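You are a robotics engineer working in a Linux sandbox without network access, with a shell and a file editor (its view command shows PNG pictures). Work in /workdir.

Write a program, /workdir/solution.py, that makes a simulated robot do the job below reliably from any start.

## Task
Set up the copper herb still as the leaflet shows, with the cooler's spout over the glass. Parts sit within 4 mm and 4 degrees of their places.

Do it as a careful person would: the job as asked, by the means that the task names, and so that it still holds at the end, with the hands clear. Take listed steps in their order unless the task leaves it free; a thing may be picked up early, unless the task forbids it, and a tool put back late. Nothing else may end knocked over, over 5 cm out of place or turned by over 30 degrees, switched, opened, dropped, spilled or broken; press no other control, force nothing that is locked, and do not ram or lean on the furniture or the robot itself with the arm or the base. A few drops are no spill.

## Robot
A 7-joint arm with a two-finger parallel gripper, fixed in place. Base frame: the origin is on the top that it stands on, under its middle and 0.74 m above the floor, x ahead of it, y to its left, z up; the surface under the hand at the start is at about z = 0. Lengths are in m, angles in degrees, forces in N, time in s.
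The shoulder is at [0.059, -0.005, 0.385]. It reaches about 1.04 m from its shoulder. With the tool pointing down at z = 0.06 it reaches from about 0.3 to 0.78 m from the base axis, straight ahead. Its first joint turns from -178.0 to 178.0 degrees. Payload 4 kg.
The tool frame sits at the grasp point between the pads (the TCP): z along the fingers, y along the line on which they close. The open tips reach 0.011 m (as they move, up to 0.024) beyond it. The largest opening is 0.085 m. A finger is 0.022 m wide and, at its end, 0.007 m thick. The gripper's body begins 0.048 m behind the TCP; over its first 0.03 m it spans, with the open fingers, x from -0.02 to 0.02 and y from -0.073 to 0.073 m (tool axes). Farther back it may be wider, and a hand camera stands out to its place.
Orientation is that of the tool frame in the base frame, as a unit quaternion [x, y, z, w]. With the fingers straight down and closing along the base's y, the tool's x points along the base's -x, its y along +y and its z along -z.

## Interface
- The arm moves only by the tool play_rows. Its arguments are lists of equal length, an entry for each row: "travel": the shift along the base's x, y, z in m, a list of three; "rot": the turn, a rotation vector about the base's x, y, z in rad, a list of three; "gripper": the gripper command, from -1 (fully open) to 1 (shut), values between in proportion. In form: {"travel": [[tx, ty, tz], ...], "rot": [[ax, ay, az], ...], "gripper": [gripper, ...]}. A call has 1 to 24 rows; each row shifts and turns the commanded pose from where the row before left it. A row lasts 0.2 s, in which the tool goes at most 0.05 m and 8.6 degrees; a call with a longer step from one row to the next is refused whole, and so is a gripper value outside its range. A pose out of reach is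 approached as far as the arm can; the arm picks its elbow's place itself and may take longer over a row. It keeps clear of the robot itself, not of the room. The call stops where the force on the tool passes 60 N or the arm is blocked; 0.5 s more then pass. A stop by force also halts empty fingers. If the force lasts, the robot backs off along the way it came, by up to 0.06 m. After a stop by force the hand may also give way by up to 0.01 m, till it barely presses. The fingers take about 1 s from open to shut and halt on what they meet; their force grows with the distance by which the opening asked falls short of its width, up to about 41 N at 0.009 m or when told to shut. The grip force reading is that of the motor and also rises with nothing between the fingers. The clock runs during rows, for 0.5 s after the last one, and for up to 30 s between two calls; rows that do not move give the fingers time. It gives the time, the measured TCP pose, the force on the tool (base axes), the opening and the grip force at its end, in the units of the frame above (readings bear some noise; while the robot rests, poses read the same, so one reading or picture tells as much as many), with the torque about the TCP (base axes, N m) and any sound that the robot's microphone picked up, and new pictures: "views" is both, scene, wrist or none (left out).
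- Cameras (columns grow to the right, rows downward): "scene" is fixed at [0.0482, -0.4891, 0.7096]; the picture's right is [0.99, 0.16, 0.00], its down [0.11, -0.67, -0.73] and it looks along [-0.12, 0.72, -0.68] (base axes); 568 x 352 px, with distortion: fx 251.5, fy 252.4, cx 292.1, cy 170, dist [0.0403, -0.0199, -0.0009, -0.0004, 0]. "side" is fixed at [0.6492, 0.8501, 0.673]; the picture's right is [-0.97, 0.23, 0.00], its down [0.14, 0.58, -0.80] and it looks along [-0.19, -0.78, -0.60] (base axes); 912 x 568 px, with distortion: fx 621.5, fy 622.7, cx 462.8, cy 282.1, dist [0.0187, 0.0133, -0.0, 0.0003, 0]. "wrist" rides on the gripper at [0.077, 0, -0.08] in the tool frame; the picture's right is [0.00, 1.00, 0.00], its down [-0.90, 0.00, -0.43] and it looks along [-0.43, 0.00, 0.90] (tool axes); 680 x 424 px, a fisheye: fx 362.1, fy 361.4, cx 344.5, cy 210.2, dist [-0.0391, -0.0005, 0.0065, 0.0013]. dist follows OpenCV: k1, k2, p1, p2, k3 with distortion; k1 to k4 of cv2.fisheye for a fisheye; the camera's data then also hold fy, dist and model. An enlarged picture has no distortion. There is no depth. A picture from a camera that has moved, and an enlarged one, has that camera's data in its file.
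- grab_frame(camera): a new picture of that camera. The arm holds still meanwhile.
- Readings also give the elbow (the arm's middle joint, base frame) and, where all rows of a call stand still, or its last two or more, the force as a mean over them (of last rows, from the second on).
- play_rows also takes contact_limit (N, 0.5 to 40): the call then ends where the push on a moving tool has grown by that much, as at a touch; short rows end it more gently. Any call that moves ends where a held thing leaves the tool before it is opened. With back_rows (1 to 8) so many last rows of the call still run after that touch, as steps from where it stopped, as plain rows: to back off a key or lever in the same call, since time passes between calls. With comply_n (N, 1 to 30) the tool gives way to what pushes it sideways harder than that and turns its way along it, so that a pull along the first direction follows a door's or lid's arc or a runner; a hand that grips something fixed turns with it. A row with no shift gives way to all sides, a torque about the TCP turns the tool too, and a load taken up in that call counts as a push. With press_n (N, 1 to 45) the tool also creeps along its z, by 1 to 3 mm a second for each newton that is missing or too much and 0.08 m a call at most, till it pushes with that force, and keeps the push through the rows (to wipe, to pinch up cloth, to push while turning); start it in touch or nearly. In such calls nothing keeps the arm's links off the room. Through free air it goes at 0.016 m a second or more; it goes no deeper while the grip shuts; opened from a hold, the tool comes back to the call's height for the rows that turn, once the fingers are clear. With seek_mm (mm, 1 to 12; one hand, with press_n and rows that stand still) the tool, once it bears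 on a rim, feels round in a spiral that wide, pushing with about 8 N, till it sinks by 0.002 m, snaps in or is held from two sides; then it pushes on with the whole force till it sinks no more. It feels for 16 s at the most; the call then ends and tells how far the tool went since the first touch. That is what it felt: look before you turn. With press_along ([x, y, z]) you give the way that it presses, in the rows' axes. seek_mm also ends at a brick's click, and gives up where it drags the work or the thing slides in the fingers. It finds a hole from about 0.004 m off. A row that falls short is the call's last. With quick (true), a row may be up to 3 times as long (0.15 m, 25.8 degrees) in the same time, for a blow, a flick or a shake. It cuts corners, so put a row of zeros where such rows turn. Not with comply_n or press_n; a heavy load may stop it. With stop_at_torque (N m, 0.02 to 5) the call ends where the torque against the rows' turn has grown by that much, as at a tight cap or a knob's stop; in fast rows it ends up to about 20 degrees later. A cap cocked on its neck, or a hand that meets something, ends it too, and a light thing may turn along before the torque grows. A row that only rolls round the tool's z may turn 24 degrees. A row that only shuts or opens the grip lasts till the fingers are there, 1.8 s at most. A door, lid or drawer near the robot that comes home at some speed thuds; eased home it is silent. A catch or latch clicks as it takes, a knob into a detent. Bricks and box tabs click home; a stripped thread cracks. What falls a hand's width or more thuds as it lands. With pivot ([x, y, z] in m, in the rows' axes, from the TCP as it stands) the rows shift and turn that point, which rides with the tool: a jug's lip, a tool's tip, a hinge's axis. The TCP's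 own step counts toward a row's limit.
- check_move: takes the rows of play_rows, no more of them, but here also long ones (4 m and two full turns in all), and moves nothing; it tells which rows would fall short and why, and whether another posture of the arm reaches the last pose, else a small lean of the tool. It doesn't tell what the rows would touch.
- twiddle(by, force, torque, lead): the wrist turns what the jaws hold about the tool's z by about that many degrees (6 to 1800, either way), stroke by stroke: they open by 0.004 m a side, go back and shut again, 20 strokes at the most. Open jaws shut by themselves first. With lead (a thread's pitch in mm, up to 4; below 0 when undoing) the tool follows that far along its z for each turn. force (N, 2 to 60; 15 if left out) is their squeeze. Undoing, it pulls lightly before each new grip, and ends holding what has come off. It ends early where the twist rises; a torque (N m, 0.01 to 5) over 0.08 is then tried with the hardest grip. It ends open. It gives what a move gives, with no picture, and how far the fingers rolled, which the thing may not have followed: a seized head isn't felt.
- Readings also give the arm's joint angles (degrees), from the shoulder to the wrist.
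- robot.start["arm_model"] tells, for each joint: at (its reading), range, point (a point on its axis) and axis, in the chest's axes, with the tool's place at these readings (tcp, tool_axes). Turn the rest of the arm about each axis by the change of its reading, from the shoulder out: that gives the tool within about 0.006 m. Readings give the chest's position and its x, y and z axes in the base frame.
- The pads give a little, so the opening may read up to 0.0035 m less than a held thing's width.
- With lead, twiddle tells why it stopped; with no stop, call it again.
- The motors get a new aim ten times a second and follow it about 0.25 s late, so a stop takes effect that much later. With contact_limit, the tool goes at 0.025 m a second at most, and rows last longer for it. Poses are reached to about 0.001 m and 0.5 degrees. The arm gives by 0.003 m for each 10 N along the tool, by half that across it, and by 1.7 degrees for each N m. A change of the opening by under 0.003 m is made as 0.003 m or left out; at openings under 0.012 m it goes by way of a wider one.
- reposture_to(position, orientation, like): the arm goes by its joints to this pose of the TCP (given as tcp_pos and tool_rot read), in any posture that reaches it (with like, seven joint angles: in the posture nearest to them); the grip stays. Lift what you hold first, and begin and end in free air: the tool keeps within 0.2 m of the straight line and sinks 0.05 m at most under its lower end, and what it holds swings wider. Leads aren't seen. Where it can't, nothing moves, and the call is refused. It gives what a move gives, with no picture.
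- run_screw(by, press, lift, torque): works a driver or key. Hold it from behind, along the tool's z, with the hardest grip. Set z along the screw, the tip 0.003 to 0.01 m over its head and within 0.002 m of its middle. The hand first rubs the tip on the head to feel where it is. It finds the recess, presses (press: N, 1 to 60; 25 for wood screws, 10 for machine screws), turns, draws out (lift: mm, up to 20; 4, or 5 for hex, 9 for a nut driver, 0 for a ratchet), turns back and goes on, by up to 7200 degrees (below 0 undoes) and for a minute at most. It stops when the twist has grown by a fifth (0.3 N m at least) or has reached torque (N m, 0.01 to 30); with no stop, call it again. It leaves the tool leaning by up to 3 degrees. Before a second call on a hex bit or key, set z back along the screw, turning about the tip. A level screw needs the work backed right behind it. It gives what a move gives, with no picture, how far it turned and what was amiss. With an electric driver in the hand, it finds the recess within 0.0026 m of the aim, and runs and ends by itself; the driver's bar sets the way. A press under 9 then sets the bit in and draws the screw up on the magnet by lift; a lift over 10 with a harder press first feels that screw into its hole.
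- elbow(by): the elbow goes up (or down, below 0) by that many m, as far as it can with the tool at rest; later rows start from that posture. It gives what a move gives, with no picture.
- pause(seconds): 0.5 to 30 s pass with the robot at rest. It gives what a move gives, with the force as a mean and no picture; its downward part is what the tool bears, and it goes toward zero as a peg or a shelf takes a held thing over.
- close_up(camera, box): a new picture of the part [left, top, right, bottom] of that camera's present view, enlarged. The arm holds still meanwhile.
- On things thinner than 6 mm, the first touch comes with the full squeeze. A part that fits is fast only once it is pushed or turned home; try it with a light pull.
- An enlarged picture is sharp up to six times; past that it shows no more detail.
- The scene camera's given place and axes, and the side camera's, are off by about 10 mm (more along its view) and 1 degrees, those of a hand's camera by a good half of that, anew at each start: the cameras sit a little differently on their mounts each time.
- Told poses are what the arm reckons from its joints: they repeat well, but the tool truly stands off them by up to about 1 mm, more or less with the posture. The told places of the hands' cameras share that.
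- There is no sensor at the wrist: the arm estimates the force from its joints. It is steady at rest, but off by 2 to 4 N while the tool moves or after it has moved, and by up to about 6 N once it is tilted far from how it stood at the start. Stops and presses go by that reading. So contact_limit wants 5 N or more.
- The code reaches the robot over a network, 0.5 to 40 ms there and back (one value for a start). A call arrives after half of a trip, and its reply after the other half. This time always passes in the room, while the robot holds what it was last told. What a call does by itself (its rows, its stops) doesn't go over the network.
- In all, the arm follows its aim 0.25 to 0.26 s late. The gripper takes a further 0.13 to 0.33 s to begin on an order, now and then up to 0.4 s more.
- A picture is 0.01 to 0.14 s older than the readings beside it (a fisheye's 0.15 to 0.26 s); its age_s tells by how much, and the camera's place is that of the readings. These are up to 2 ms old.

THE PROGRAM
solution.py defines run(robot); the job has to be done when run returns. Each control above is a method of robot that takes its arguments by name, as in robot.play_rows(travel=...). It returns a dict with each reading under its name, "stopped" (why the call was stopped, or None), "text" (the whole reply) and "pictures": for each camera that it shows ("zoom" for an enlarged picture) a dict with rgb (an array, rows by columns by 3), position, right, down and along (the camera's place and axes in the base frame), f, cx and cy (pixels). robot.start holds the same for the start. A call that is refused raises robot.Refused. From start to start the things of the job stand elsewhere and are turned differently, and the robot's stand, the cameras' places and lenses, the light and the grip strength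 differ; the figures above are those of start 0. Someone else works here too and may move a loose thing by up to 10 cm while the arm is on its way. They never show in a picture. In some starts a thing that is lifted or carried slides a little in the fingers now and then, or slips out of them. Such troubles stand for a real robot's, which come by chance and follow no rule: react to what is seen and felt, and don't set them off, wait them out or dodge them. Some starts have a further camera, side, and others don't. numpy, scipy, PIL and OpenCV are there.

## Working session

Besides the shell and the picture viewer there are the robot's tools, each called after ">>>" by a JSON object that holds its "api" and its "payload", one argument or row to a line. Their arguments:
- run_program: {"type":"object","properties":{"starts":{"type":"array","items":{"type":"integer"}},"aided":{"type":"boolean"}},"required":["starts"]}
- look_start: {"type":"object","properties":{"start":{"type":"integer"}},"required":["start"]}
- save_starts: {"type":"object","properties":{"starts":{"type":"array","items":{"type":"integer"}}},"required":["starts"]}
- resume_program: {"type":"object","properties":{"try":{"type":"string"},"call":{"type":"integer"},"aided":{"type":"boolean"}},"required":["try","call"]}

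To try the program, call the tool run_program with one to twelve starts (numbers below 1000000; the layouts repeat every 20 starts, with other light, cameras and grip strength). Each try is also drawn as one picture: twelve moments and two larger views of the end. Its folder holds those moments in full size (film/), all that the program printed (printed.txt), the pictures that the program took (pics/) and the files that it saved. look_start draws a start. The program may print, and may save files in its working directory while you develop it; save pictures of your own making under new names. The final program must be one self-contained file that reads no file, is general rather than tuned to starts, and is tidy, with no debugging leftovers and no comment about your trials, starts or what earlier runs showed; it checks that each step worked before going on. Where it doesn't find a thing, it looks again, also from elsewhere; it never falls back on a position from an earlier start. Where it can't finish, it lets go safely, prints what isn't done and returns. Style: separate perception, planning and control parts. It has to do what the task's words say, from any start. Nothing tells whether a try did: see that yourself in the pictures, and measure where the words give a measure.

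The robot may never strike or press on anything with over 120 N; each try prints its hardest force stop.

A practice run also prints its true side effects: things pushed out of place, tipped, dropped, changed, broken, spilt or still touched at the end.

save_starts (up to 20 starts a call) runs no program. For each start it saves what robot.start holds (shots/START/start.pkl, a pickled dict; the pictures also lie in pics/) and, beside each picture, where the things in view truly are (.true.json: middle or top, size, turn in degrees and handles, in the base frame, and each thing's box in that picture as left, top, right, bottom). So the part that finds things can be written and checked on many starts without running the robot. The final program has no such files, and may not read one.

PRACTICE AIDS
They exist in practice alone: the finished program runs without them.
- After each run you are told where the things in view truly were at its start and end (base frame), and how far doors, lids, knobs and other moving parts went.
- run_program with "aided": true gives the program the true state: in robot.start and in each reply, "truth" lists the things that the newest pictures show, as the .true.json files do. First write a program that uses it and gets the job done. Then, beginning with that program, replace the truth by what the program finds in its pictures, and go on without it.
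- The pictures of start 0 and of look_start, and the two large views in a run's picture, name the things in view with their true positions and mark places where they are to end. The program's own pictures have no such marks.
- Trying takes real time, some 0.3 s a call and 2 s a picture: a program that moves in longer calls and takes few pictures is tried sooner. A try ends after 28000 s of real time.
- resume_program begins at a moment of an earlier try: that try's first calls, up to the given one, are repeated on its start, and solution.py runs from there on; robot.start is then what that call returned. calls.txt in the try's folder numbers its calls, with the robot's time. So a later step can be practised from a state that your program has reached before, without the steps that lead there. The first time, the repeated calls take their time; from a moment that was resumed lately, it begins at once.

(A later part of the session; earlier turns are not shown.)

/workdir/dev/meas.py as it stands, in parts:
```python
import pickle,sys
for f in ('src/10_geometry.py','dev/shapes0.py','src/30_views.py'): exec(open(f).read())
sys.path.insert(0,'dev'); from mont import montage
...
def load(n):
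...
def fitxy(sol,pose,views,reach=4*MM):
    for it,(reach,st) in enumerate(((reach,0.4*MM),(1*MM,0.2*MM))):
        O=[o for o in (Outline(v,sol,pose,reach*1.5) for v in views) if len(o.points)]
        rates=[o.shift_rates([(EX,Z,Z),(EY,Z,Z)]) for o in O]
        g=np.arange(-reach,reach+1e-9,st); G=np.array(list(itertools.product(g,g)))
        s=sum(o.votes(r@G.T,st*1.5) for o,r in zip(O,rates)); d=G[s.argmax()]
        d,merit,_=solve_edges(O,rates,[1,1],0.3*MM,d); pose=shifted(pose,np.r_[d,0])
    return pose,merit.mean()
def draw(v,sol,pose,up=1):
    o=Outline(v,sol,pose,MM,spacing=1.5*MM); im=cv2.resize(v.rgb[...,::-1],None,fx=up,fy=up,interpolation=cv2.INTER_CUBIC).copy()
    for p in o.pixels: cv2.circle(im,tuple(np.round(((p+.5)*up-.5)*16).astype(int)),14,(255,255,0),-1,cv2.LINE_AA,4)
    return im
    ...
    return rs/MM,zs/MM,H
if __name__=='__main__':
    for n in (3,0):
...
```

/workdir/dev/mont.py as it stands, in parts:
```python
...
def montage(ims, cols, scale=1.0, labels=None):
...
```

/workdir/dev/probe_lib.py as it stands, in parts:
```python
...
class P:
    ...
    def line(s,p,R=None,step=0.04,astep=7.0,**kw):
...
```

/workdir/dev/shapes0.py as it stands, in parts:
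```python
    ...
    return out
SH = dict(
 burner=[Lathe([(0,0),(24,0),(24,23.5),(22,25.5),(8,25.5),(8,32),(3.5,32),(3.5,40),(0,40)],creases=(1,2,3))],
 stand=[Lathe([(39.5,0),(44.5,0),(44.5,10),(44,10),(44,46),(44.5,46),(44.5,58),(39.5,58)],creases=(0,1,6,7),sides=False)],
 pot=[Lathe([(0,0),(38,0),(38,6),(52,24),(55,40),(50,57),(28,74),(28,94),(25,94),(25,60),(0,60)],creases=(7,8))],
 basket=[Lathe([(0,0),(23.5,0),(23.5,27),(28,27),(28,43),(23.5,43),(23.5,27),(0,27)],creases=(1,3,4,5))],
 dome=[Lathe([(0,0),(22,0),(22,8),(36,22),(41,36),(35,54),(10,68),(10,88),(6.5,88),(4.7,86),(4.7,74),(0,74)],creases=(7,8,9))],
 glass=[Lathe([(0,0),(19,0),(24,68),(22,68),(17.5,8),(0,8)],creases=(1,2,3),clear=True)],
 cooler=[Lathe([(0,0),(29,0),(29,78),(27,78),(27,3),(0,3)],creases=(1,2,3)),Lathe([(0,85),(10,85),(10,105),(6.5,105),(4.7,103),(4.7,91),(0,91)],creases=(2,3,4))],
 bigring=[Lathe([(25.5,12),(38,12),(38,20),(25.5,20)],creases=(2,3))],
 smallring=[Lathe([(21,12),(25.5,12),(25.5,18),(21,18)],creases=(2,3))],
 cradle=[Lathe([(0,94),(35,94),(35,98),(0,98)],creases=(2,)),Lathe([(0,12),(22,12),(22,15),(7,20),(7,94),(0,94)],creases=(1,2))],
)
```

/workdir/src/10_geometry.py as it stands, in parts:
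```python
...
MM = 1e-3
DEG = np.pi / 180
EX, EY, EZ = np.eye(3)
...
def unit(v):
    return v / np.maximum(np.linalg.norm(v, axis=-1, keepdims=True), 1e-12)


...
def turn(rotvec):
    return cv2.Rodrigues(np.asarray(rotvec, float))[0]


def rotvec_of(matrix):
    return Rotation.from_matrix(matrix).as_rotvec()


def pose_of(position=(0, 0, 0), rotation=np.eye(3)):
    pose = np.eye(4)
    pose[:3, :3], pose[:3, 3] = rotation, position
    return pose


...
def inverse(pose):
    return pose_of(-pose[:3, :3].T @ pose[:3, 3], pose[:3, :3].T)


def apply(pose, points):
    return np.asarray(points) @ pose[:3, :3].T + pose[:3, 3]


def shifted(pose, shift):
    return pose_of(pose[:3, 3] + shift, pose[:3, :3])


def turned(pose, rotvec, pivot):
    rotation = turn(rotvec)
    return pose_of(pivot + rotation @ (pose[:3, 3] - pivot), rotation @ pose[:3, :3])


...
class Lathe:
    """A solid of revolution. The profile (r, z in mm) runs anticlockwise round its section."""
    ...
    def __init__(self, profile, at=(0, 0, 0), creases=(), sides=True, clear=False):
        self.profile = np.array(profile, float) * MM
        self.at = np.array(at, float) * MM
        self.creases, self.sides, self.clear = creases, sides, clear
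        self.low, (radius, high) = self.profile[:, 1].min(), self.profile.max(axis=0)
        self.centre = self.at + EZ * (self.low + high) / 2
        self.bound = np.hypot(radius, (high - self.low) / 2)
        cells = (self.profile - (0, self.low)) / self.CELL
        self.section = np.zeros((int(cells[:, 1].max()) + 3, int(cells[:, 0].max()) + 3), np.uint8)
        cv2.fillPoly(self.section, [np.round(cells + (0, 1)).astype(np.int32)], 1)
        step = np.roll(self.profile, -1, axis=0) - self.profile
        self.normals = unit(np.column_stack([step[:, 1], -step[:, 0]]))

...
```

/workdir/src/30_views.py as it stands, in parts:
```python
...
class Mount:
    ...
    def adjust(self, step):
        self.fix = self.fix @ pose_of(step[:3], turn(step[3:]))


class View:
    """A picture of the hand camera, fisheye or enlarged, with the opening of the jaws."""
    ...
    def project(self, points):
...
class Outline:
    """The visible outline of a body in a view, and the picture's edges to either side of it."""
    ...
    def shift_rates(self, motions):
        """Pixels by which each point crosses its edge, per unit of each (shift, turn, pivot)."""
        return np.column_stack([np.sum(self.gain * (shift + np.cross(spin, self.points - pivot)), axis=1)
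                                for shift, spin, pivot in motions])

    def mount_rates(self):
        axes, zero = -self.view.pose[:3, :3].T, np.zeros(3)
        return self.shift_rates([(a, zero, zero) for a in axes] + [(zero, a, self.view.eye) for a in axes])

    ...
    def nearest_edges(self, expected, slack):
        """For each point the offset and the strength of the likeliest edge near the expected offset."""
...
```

View /workdir/v/a.jpg

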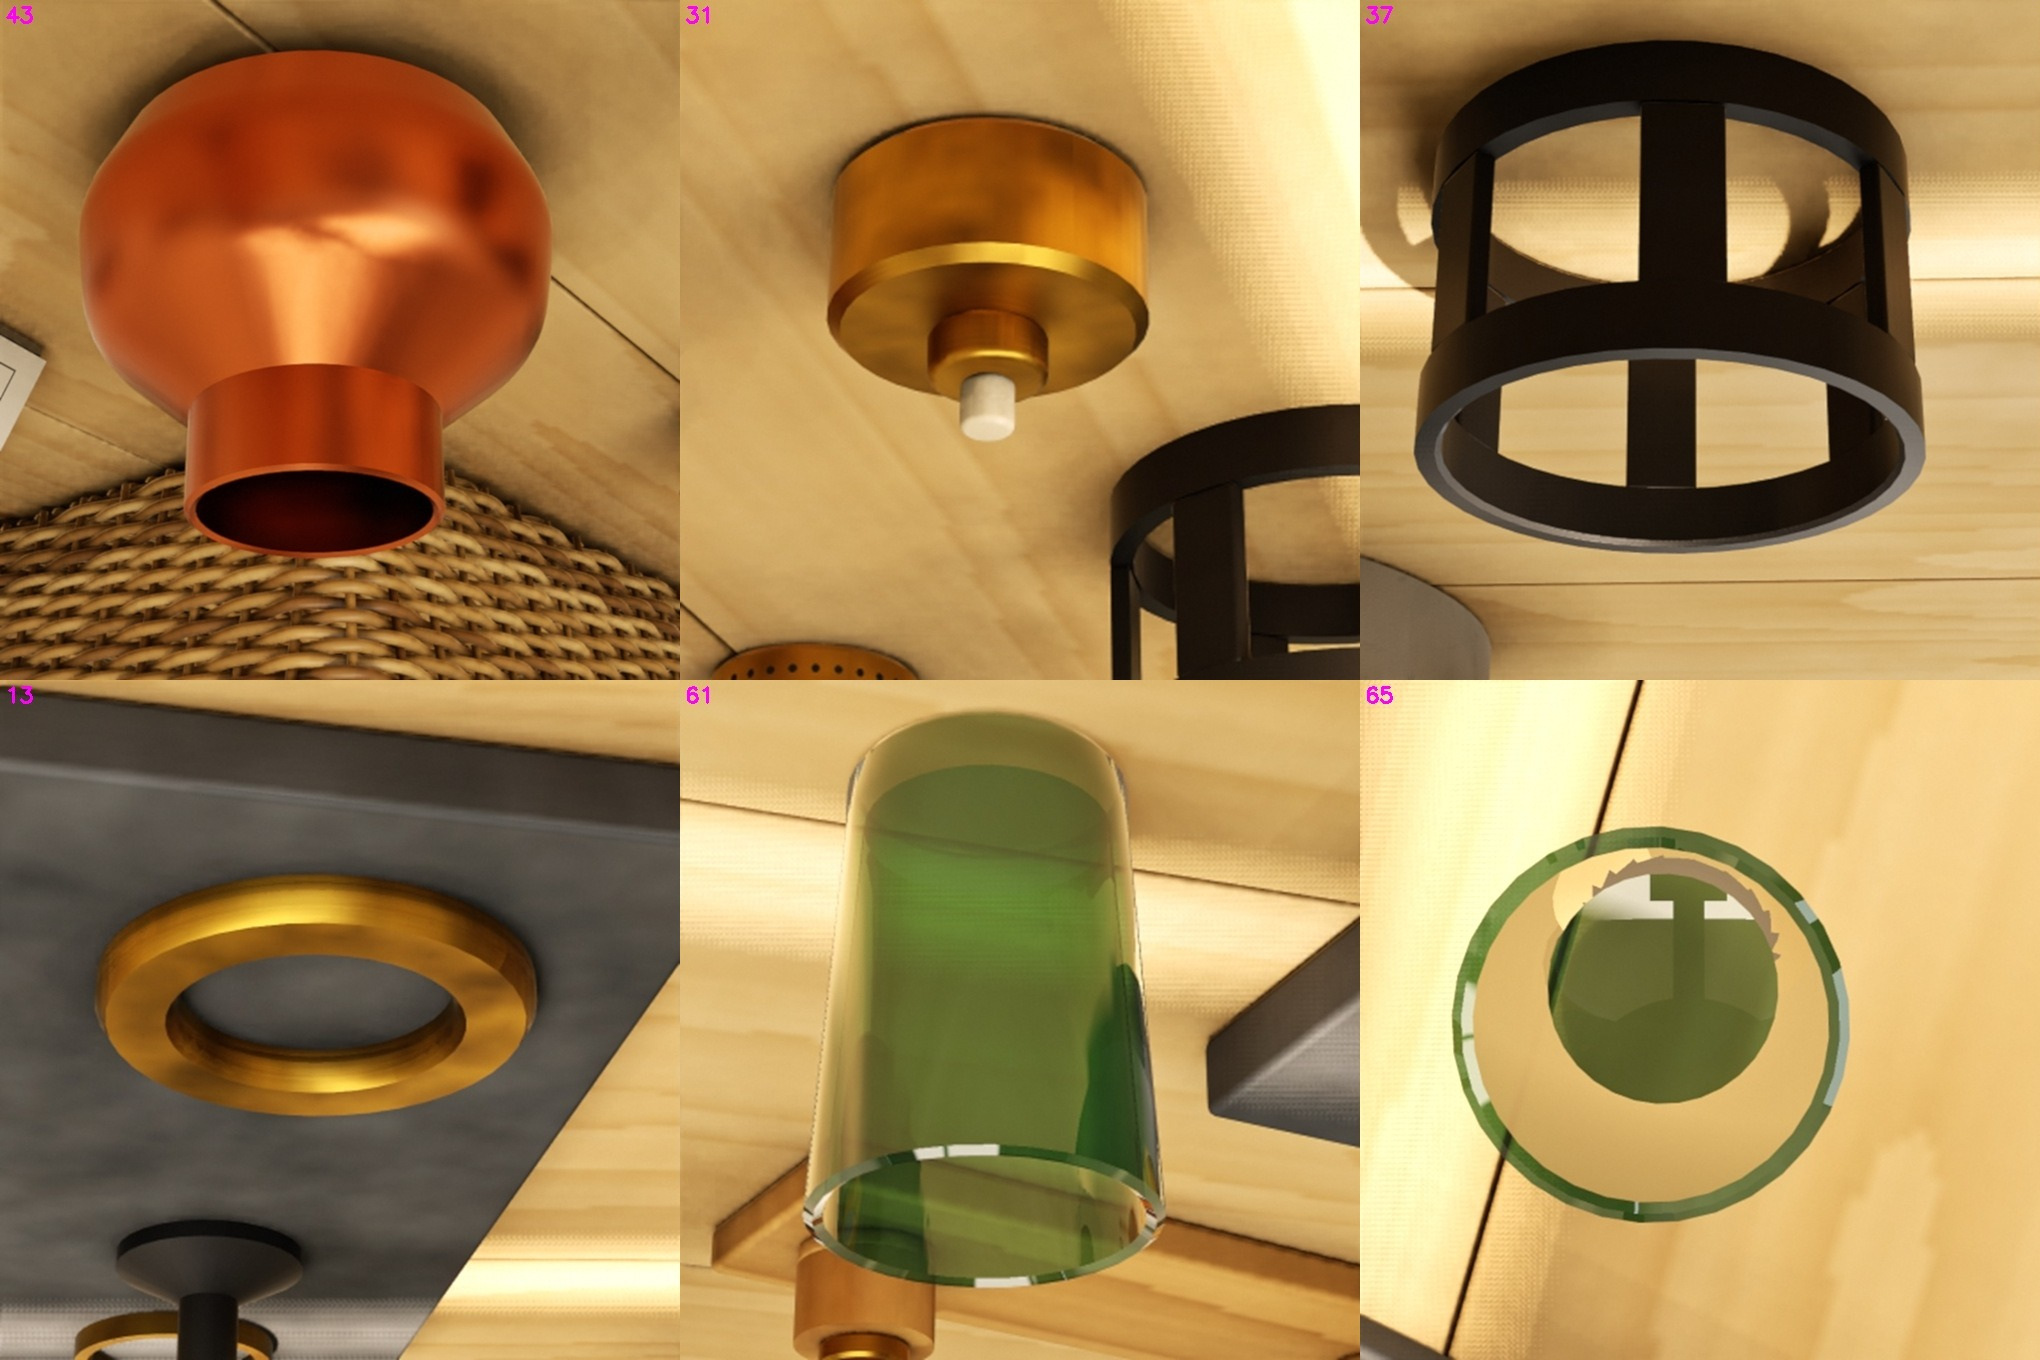

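```bash
cd /workdir; python3 - <<'E'
s=open('dev/shapes0.py').read()
s=s[:s.index('SH = dict(')]+'''SH = dict(
 burner=[Lathe([(0,0),(24,0),(24,22),(22,24),(8.5,24),(8.5,31),(7.5,32),(3.8,32),(3.8,40),(0,40)],creases=(1,2,3,4))],
 stand=[Lathe([(40,0),(44.5,0),(44.5,12),(40,12)],creases=(0,1,2,3)),Lathe([(40,46),(44.5,46),(44.5,58),(41,58),(40,57)],creases=(0,1,2,3,4))],
 pot=[Lathe([(0,0),(38,0),(46,8),(55,28),(52,48),(26.5,70),(26.5,94),(25,94),(25,60),(0,60)],creases=(5,6,7))],
 basket=[Lathe([(0,0),(23.5,0),(23.5,28),(28,28),(28,43),(24.6,43),(23.5,42),(23.5,28),(0,28)],creases=(1,3,4,5,6))],
 dome=[Lathe([(0,0),(22,0),(22,6),(36,16),(41,28),(37,45),(25,58),(10.4,68),(10.4,88),(7,88),(5,86),(5,74),(0,74)],creases=(7,8,9,10))],
 glass=[Lathe([(0,0),(19,0),(23.8,68),(21.7,68),(17.5,7.5),(0,7.5)],creases=(1,2,3,4),clear=True)],
 cooler=[Lathe([(0,0),(29,0),(29,75),(27,75),(27,3),(0,3)],creases=(1,2,3)),Lathe([(0,88),(10.4,88),(10.4,105),(7,105),(5,103),(5,91),(0,91)],creases=(1,2,3,4))],
 bigring=[Lathe([(25,14),(39,14),(39,20),(37.6,22),(26.4,22),(25,20)],creases=(0,1,3,4))],
 smallring=[Lathe([(21.4,14),(26,14),(26,19),(22.6,19),(21.4,18)],creases=(0,1,2,3,4))],
 cradle=[Lathe([(0,96),(33.6,96),(33.6,100),(0,100)],creases=(2,)),Lathe([(0,14),(22,14),(22,18),(6.5,26),(6.5,96),(0,96)],creases=(1,2,3))],
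)
'''
open('dev/shapes0.py','w').write(s)
E
cat > dev/meas2.py <<'E'
exec(open('dev/meas.py').read().split("if __name__")[0])
runs={}
for n in (3,0):
    L,m,P=load(n); V={}
    for e in L:
        if e['cam']=='zoom': V.setdefault(e['tag'].split()[-1],[]).append(e['v'])
    for k in V:
        if k in SH: P[k],s=fitxy(SH[k],P[k],V[k])
    runs[n]=(L,m,P,V)
for it in range(9):
    idx={};prior=[];cur=[]
    def par(key,pr,c=None):
        if key not in idx: idx[key]=len(prior); prior.extend(pr); cur.extend([0]*len(pr) if c is None else c)
        return idx[key]
    O=[];rows=[]
    for n,(L,m,P,V) in runs.items():
        for k,vs in V.items():
            if k not in SH: continue
            for v in vs:
                if not hasattr(v,'d'): v.d=np.zeros(6); v.t0=v.told.copy()
                o=Outline(v,SH[k],P[k],3*MM,spacing=1.5*MM); o.k=k; O.append(o); mr=o.mount_rates()
                r=[(par(('m',n),[3*MM]*3+[.5*DEG]*3),mr),(par(('v',id(v)),[.25*MM]*3+[.05*DEG]*3,v.d),mr),(par(('p',n,k),[3*MM]*2),o.shift_rates([(EX,Z,Z),(EY,Z,Z)]))]
                X=apply(inverse(P[k]),o.points); rz=np.c_[np.hypot(X[:,0],X[:,1]),X[:,2]]; rad=unit(X*[1,1,0])@P[k][:3,:3].T
                gr=(o.gain*rad).sum(1); gz=o.gain[:,2]; best=np.full(len(X),9.); who=np.zeros((len(X),3))
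                for si,s in enumerate(SH[k]):
                    for j,(a,b) in enumerate(zip(s.profile,np.roll(s.profile,-1,0))):
                        t=np.clip((rz-a)@(b-a)/max(((b-a)**2).sum(),1e-12),0,1); d=np.linalg.norm(rz-a-t[:,None]*(b-a),axis=1); u=d<best-1e-7
                        best[u]=d[u]; who[u]=np.c_[np.full(len(X),si),np.full(len(X),j),t][u]
                for si,s in enumerate(SH[k]):
                    nv=len(s.profile); M=np.zeros((len(X),nv*2))
                    for i in np.flatnonzero(who[:,0]==si):
                        j=int(who[i,1]); t=who[i,2]
                        for jj,w in((j,1-t),((j+1)%nv,t)): M[i,2*jj]+=w*gr[i]; M[i,2*jj+1]+=w*gz[i]
                    top=max(x.profile[:,1].max() for x in SH[k]); pr=[]
                    for rr,zz in s.profile: pr+=[1e-6 if rr==0 else .5*MM,1e-6 if zz==0 or (abs(zz-top)<1e-5 and k in('stand','pot','basket','dome','cooler','glass')) else .5*MM]
                    if it<2: pr=[min(p,0.03*MM) if k not in('pot','dome') else p for p in pr]
                    r.append((par(('s',k,si),pr),M))
                rows.append(r)
    rates=[]
    for o,r in zip(O,rows):
        A=np.zeros((len(o.points),len(prior)),np.float32)
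        for i,M in r: A[:,i:i+M.shape[1]]+=M
        rates.append(A)
    A=np.vstack(rates).astype(float); step=np.zeros(len(prior)); prior=np.array(prior); cur=np.array(cur)
    noise=np.concatenate([np.hypot(.5,.15*MM*o.scale) for o in O]); sl=[.8,.6,.6,.5,.4,.3,.25,.2,.2][it]*MM
    for sh in (1.5,1,1):
        off,mer=(np.concatenate(c) for c in zip(*[o.nearest_edges(r@step,sl*sh) for o,r in zip(O,rates)]))
        W=A*(mer/noise**2)[:,None]; step=np.linalg.solve(W.T@A+np.diag(1/prior**2),W.T@off-cur/prior**2)
    print(it,mer.mean())
    for n,(L,m,P,V) in runs.items():
        i=idx[('m',n)]; m.adjust(step[i:i+6]); print(n,m.fix[:3,3]/MM,rotvec_of(m.fix[:3,:3])/DEG)
        for k,vs in V.items():
            if k not in SH: continue
            i=idx[('p',n,k)]; P[k]=shifted(P[k],np.r_[step[i:i+2],0])
            for v in vs: i=idx[('v',id(v))]; v.d+=step[i:i+6]; v.told=v.t0@pose_of(v.d[:3],turn(v.d[3:]))
    for k in SH:
        for si,s in enumerate(SH[k]):
            i=idx[('s',k,si)]; SH[k][si]=Lathe((s.profile+step[i:i+s.profile.size].reshape(-1,2))/MM*(np.abs(s.profile)>0),creases=s.creases,clear=s.clear)
for k in SH:
    for s in SH[k]: print(k,[(round(float(a),1),round(float(b),1)) for a,b in s.profile/MM])
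for n,(L,m,P,V) in runs.items():
    _,_,P0=load(n); print(n,{k:(P[k]-P0[k])[:2,3]/MM for k in V if k in SH})
    print({k:(inverse(P['bigring'])@P[k])[:2,3]/MM for k in ('cradle','smallring')}, np.std([v.d for vs in V.values() for v in vs if hasattr(v,'d')],0)/([MM]*3+[DEG]*3))
    for k in V:
        if k in SH: cv2.imwrite(f'v/m{n}_{k}.jpg',montage([draw(v,SH[k],P[k]) for v in V[k]],3),[1,93])
    pickle.dump((m.fix,P),open(f'runs/005_start{n}/fit.pkl','wb'))
E
time python3 dev/meas2.py | tail -22; python3 - <<'E'
import cv2,numpy as np
r=lambda k,i:cv2.imread(f'/workdir/v/{k}.jpg')[:,680*i:680*i+680]
cv2.imwrite('/workdir/v/a.jpg',np.vstack([np.hstack([r('m3_pot',0),r('m3_burner',0),r('m3_dome',0)]),np.hstack([r('m3_bigring',0),r('m3_cradle',1),r('m0_basket',1)])]),[1,92])
E
```

```text
3 [ 5.7   1.35 -0.76] [-0.56  0.03 -0.02]
0 [-0.34 -5.3  -7.05] [-0.06  0.03  0.53]
8 0.6824257291231022
3 [ 5.72  1.42 -0.83] [-0.54  0.03 -0.02]
0 [-0.38 -5.24 -7.11] [-0.04  0.03  0.52]
burner [(0.0, -0.0), (23.8, 0.0), (24.0, 21.9), (22.1, 24.0), (9.0, 25.0), (8.9, 31.1), (7.6, 32.1), (4.1, 32.2), (4.0, 39.6), (0.0, 40.0)]
stand [(40.4, 0.0), (44.9, -0.0), (44.7, 11.7), (40.2, 11.6)]
stand [(40.2, 46.0), (44.7, 45.9), (44.7, 58.0), (41.2, 58.0), (40.2, 56.9)]
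pot [(0.0, -0.0), (38.9, 0.0), (47.4, 6.6), (55.7, 26.0), (52.3, 48.5), (28.1, 71.9), (25.5, 94.0), (25.5, 94.0), (24.9, 60.0), (0.0, 60.0)]
basket [(-0.0, 0.0), (23.2, 0.0), (25.5, 27.9), (28.2, 27.6), (28.3, 43.0), (24.7, 43.0), (23.7, 41.8), (23.2, 28.0), (0.0, 28.0)]
dome [(-0.0, -0.0), (22.2, -0.0), (25.0, 3.4), (36.2, 17.5), (41.1, 31.1), (36.7, 44.5), (32.5, 50.6), (10.5, 65.9), (10.6, 88.0), (7.1, 88.0), (5.1, 85.9), (4.6, 74.0), (0.0, 74.0)]
glass [(-0.0, 0.0), (19.4, 0.0), (24.1, 68.0), (21.5, 68.0), (17.8, 7.7), (0.0, 7.5)]
cooler [(-0.0, 0.0), (28.9, 0.0), (29.1, 74.7), (27.0, 74.7), (27.0, 3.0), (0.0, 3.0)]
cooler [(0.0, 88.0), (10.7, 88.3), (10.6, 105.0), (7.2, 105.0), (5.1, 102.9), (5.0, 91.0), (0.0, 91.0)]
bigring [(24.9, 14.8), (39.3, 14.9), (39.3, 19.9), (37.4, 23.0), (26.8, 23.0), (24.8, 19.8)]
smallring [(21.7, 14.2), (26.0, 14.5), (26.1, 20.5), (22.8, 20.6), (21.3, 19.0)]
cradle [(0.0, 96.0), (33.6, 96.5), (33.8, 100.2), (0.0, 100.0)]
cradle [(0.0, 14.0), (21.9, 14.6), (22.0, 18.7), (6.8, 26.5), (6.9, 96.0), (0.0, 96.0)]
3 {'bigring': array([-2.58, -1.11]), 'cradle': array([-2.05, -0.38]), 'smallring': array([-1.09,  0.72]), 'burner': array([-0.12,  0.88]), 'stand': array([0.19, 0.42]), 'pot': array([-0.54,  1.02]), 'basket': array([-1.64,  1.2 ]), 'dome': array([-0.72,  1.18]), 'glass': array([-0.75,  1.43]), 'cooler': array([-0.52,  0.13])}
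{'cradle': array([135.85,   0.29]), 'smallring': array([202.27,   0.64])} [0.21 0.31 0.58 0.08 0.07 0.03]
0 {'bigring': array([ 1.71, -1.1 ]), 'cradle': array([ 3.03, -0.41]), 'smallring': array([2.35, 1.37]), 'burner': array([1.63, 0.65]), 'stand': array([1.78, 0.99]), 'pot': array([0.37, 0.43]), 'basket': array([2.62, 1.35]), 'glass': array([1.12, 0.35]), 'cooler': array([ 1.25, -0.03])}
{'cradle': array([134.76,  -1.46]), 'smallring': array([201.58,  -1.99])} [0.18 0.36 0.73 0.11 0.05 0.04]
real	0m16.745s
user	0m20.274s
sys	0m1.855s
```

View /workdir/v/a.jpg

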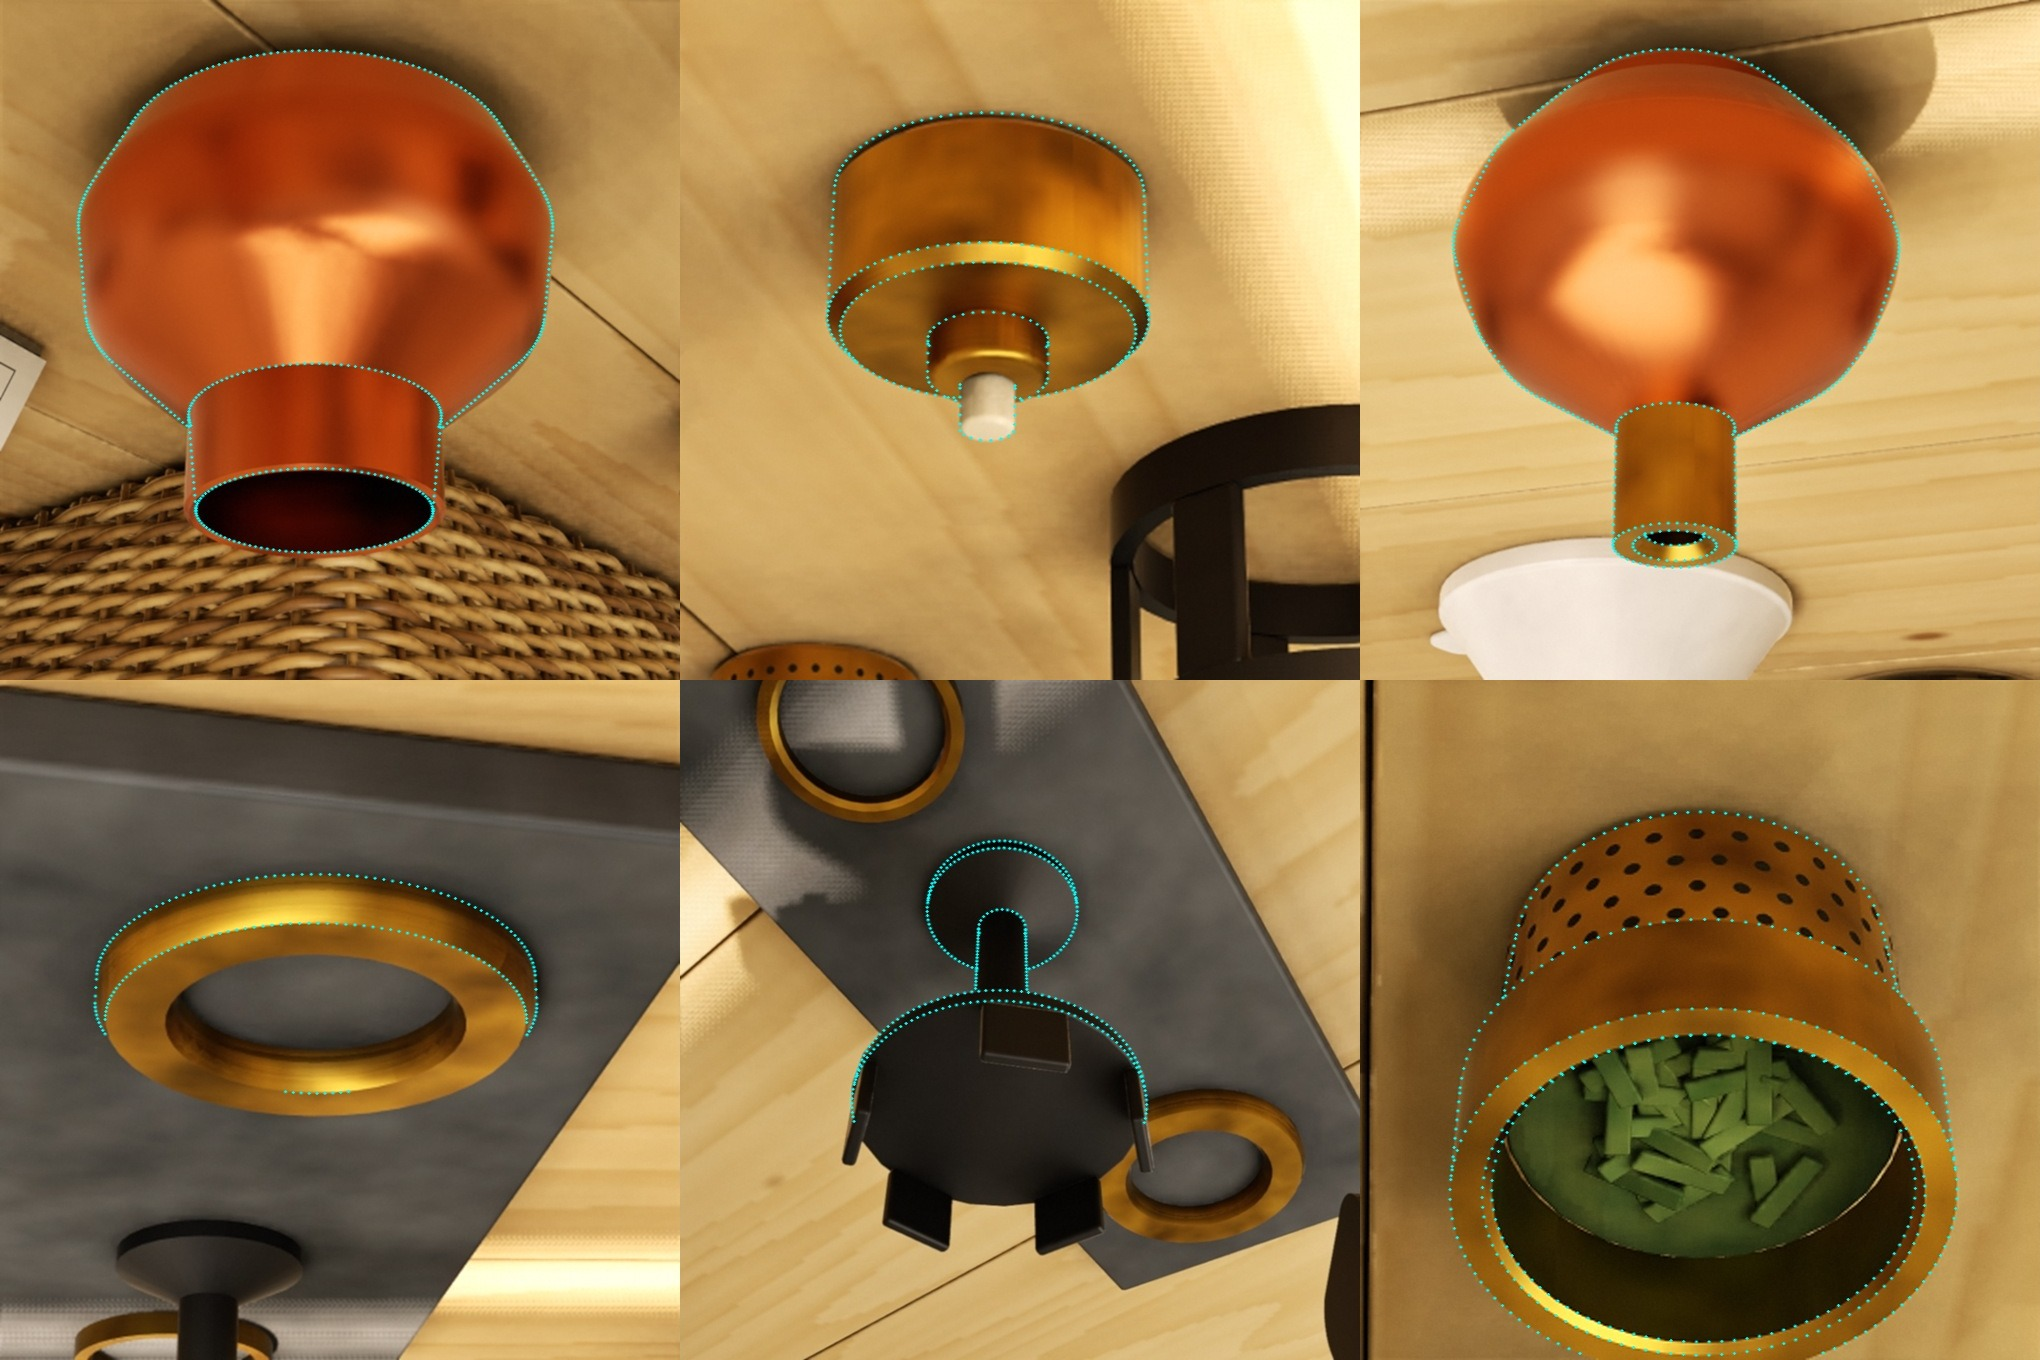

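```bash
cd /workdir; sed -i 's/int(cells\[:, 1\].max()) + 3, int(cells\[:, 0\].max()) + 3/int(cells[:, 1].max()) + 4, int(cells[:, 0].max()) + 3/' src/10_geometry.py
python3 - <<'E'
s=open('dev/shapes0.py').read()
s=s[:s.index('SH = dict(')]+'''SH = dict(
 burner=[Lathe([(0,0),(24,0),(24,22),(22,24),(9,25),(9,31),(7.6,32),(4,32),(4,39.6),(0,40)],creases=(1,2,3,4))],
 stand=[Lathe([(40.2,0),(44.7,0),(44.7,12),(40.2,12)],creases=(0,1,2,3)),Lathe([(40.2,46),(44.7,46),(44.7,58),(41.2,58),(40.2,57)],creases=(0,1,2,3,4))],
 pot=[Lathe([(0,0),(38.5,0),(47.4,6.6),(55.2,26),(52.3,48.5),(44,59),(28,72),(28,94),(25.5,94),(25.5,60),(0,60)],creases=(6,7,8))],
 basket=[Lathe([(0,0),(23.2,0),(24.3,2),(24.3,28),(28.2,28),(28.2,43),(24.7,43),(23.6,42),(23.6,28),(0,28)],creases=(4,5,6,7))],
 dome=[Lathe([(0,0),(22.2,0),(22.2,6),(29,9),(39,22),(41.1,31),(36.7,44.5),(30,53),(10.5,66),(10.5,88),(7.1,88),(5.1,86),(5.1,74),(0,74)],creases=(8,9,10,11))],
 glass=[Lathe([(0,0),(19.4,0),(24,68),(21.5,68),(17.8,7.7),(0,7.7)],creases=(1,2,3,4),clear=True)],
 cooler=[Lathe([(0,0),(29,0),(29,75),(27,75),(27,3),(0,3)],creases=(1,2,3)),Lathe([(0,88),(10.5,88),(10.5,105),(7.1,105),(5.1,103),(5.1,91),(0,91)],creases=(1,2,3,4))],
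 bigring=[Lathe([(25,14),(39.2,14),(39.2,20),(37.4,22.5),(26.8,22.5),(25,20)],creases=(0,1,3,4))],
 smallring=[Lathe([(21.4,14),(26,14),(26,20),(22.8,20),(21.4,18.6)],creases=(0,1,2,3,4))],
 cradle=[Lathe([(0,96),(33.6,96),(33.6,100),(0,100)],creases=(2,)),Lathe([(0,14),(22,14),(22,18),(6.9,26),(6.9,96),(0,96)],creases=(1,2,3))],
)
'''
open('dev/shapes0.py','w').write(s)
s=open('dev/meas2.py').read()
s=s.replace("                X=apply(inverse(P[k]),o.points)","                r.append((par(('b',n),[1*MM,.1*DEG,.1*DEG,.1*DEG]),o.shift_rates([(-EZ,Z,Z)]+[(Z,-a,v.eye) for a in np.eye(3)])))\n                X=apply(inverse(P[k]),o.points)")
s=s.replace("        for k,vs in V.items():\n            if k not in SH: continue\n            i=idx[('p'","        i=idx[('b',n)]; B[n]=B.get(n,0)+step[i:i+4]; print('bias',B[n]/[MM,DEG,DEG,DEG])\n        for k,vs in V.items():\n            if k not in SH: continue\n            i=idx[('p'")
s=s.replace("v.told=v.t0@pose_of","v.told=shifted(turned(v.t0,B[n][1:],v.t0[:3,3]),B[n][0]*EZ)@pose_of").replace("runs={}","runs={};B={}")
s=s.replace("range(9)","range(14)").replace("[.8,.6,.6,.5,.4,.3,.25,.2,.2]","([.8,.6,.6,.5,.4,.3,.25]+[.2]*9)").replace("if it<2: pr=[min(p,0.03*MM) if k not in('pot','dome') else p for p in pr]","if it<6: pr=[min(p,0.01*MM) for p in pr]")
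s+='''
for n,(L,m,P,V) in runs.items():
    d=[]
    for e in L:
        if e['cam']=='wrist':
            t=View(dict(e['pic'],rgb=e['rgb']),m,0).tool; d.append(np.r_[(t[:3,3]-e['tcp'])/MM,rotvec_of(t[:3,:3]@Rotation.from_quat(e['rot']).as_matrix().T)/DEG])
    print(n,'cam-tool',np.mean(d,0),np.std(d,0))
'''
open('dev/meas2.py','w').write(s)
E
time python3 dev/meas2.py | tail -24
```

```text
13 0.704985697894718
3 [ 5.57  1.28 -0.15] [-0.55  0.04 -0.03]
bias [0.23 0.07 0.01 0.01]
0 [-0.06 -5.32 -6.66] [-0.05  0.04  0.53]
bias [ 0.17 -0.05  0.02 -0.15]
burner [(0.0, -0.0), (23.7, 0.0), (24.0, 21.9), (22.1, 23.9), (9.0, 24.9), (8.9, 31.0), (8.3, 31.7), (4.1, 33.1), (4.0, 39.5), (0.0, 40.0)]
stand [(40.4, 0.0), (44.8, -0.0), (44.7, 11.7), (40.1, 11.7)]
stand [(40.1, 46.0), (44.7, 45.9), (44.7, 58.0), (41.1, 58.0), (40.2, 56.9)]
pot [(0.0, 0.0), (38.5, 0.0), (47.3, 6.7), (55.6, 25.9), (52.5, 47.4), (49.1, 54.0), (28.1, 71.9), (28.1, 94.0), (25.5, 94.0), (25.0, 60.0), (0.0, 60.0)]
basket [(0.0, -0.0), (22.7, -0.0), (23.9, 1.6), (24.7, 28.0), (28.2, 27.7), (28.2, 43.0), (24.7, 43.0), (23.7, 41.8), (23.5, 28.0), (0.0, 28.0)]
dome [(-0.0, 0.0), (21.7, 0.0), (22.2, 6.0), (29.5, 9.1), (39.4, 23.3), (40.9, 32.3), (35.8, 46.1), (31.8, 51.2), (10.5, 66.0), (10.5, 88.0), (7.1, 88.0), (5.1, 85.9), (5.1, 74.0), (0.0, 74.0)]
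glass [(-0.0, 0.0), (19.4, 0.0), (24.0, 68.0), (21.5, 68.0), (17.8, 7.8), (0.0, 7.7)]
cooler [(-0.0, -0.0), (28.9, -0.0), (29.0, 74.8), (26.9, 74.9), (27.0, 3.0), (0.0, 3.0)]
cooler [(-0.0, 88.0), (10.7, 88.4), (10.5, 105.0), (7.1, 105.0), (5.1, 102.9), (5.1, 91.0), (0.0, 91.0)]
bigring [(24.9, 15.0), (39.3, 15.0), (39.3, 19.5), (37.4, 23.1), (26.7, 23.1), (24.8, 19.7)]
smallring [(21.4, 15.0), (26.0, 15.0), (26.1, 21.0), (22.8, 21.1), (21.3, 19.5)]
cradle [(-0.0, 96.0), (33.6, 96.8), (33.6, 100.4), (0.0, 100.0)]
cradle [(0.0, 14.0), (21.9, 15.1), (22.0, 19.2), (6.7, 27.1), (6.9, 96.0), (0.0, 96.0)]
3 {'bigring': array([-2.48, -0.6 ]), 'cradle': array([-2.31,  0.12]), 'smallring': array([-0.78,  1.04]), 'burner': array([-0.27,  1.05]), 'stand': array([-0.02,  0.45]), 'pot': array([-0.5 ,  0.89]), 'basket': array([-1.66,  1.36]), 'dome': array([-0.91,  1.23]), 'glass': array([-0.66,  1.57]), 'cooler': array([-0.81, -0.06])}
{'cradle': array([135.56,   0.49]), 'smallring': array([202.34,   0.36])} [0.16 0.34 0.56 0.07 0.07 0.02]
0 {'bigring': array([ 1.61, -1.21]), 'cradle': array([ 2.78, -0.23]), 'smallring': array([2.32, 1.43]), 'burner': array([1.36, 0.4 ]), 'stand': array([1.89, 0.82]), 'pot': array([0.3 , 0.16]), 'basket': array([3.23, 0.76]), 'glass': array([1.19, 0.19]), 'cooler': array([ 1.35, -0.2 ])}
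{'cradle': array([135.08,  -1.52]), 'smallring': array([201.68,  -2.16])} [0.21 0.34 0.77 0.09 0.05 0.03]
3 cam-tool [-0.46  0.82  0.06 -0.05  0.02 -0.02] [0.18 0.15 0.18 0.05 0.04 0.06]
0 cam-tool [ 0.78  0.49  0.07  0.03  0.13 -0.02] [0.16 0.15 0.22 0.04 0.05 0.05]
real	0m32.088s
user	0m39.429s
sys	0m3.269s
```

```bash
cd /workdir
cat > dev/meas3.py <<'E'
exec(open('dev/meas.py').read().split("if __name__")[0])
def rect(v,o,ex,ey,xr,yr,res):
    xs=np.arange(xr[0],xr[1],res); ys=np.arange(yr[1],yr[0],-res); X=o+(xs[None,:,None]*ex+ys[:,None,None]*ey)*MM
    im=cv2.remap(v.rgb[...,::-1].copy(),v.project(X).astype(np.float32),None,cv2.INTER_CUBIC); g=im.copy(); st=10 if res<0.5 else 50
    for x in range(int(np.ceil(xr[0]/st))*st,xr[1],st): cv2.line(g,(int((x-xr[0])/res),0),(int((x-xr[0])/res),9999),(255,255,0),1); cv2.putText(im,str(x),(int((x-xr[0])/res)+1,12),0,.35,(255,0,0),1)
    for y in range(int(np.ceil(yr[0]/st))*st,yr[1],st): cv2.line(g,(0,int((yr[1]-y)/res)),(9999,int((yr[1]-y)/res)),(255,255,0),1); cv2.putText(im,str(y),(1,int((yr[1]-y)/res)-1),0,.35,(255,0,0),1)
    return cv2.addWeighted(im,.72,g,.28,0)
if __name__=='__main__':
  ims=[]
  for n,off in ((3,(-.6,.9,0)),(0,(1.3,.4,0))):
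    L,m,P=load(n); m.fix,PP=pickle.load(open(f'runs/005_start{n}/fit.pkl','rb')); p=shifted(P['pipe'],np.array(off)*MM)
    V=[e['v'] for e in L if e['cam']=='zoom' and e['tag'].endswith('pipe')]
    v=max(V,key=lambda v:abs(unit(v.eye-p[:3,3])@p[:3,1])); print(unit(v.eye-p[:3,3])@p[:3,:3])
    ims.append(rect(v,p[:3,3],p[:3,0],EZ,(-95,95),(0,140),0.2))
  cv2.imwrite('v/a.jpg',montage(ims,2),[1,92])
E
python3 dev/meas3.py
```

```text
[ 0.57 -0.49  0.66]
[ 0.14 -0.52  0.84]
```

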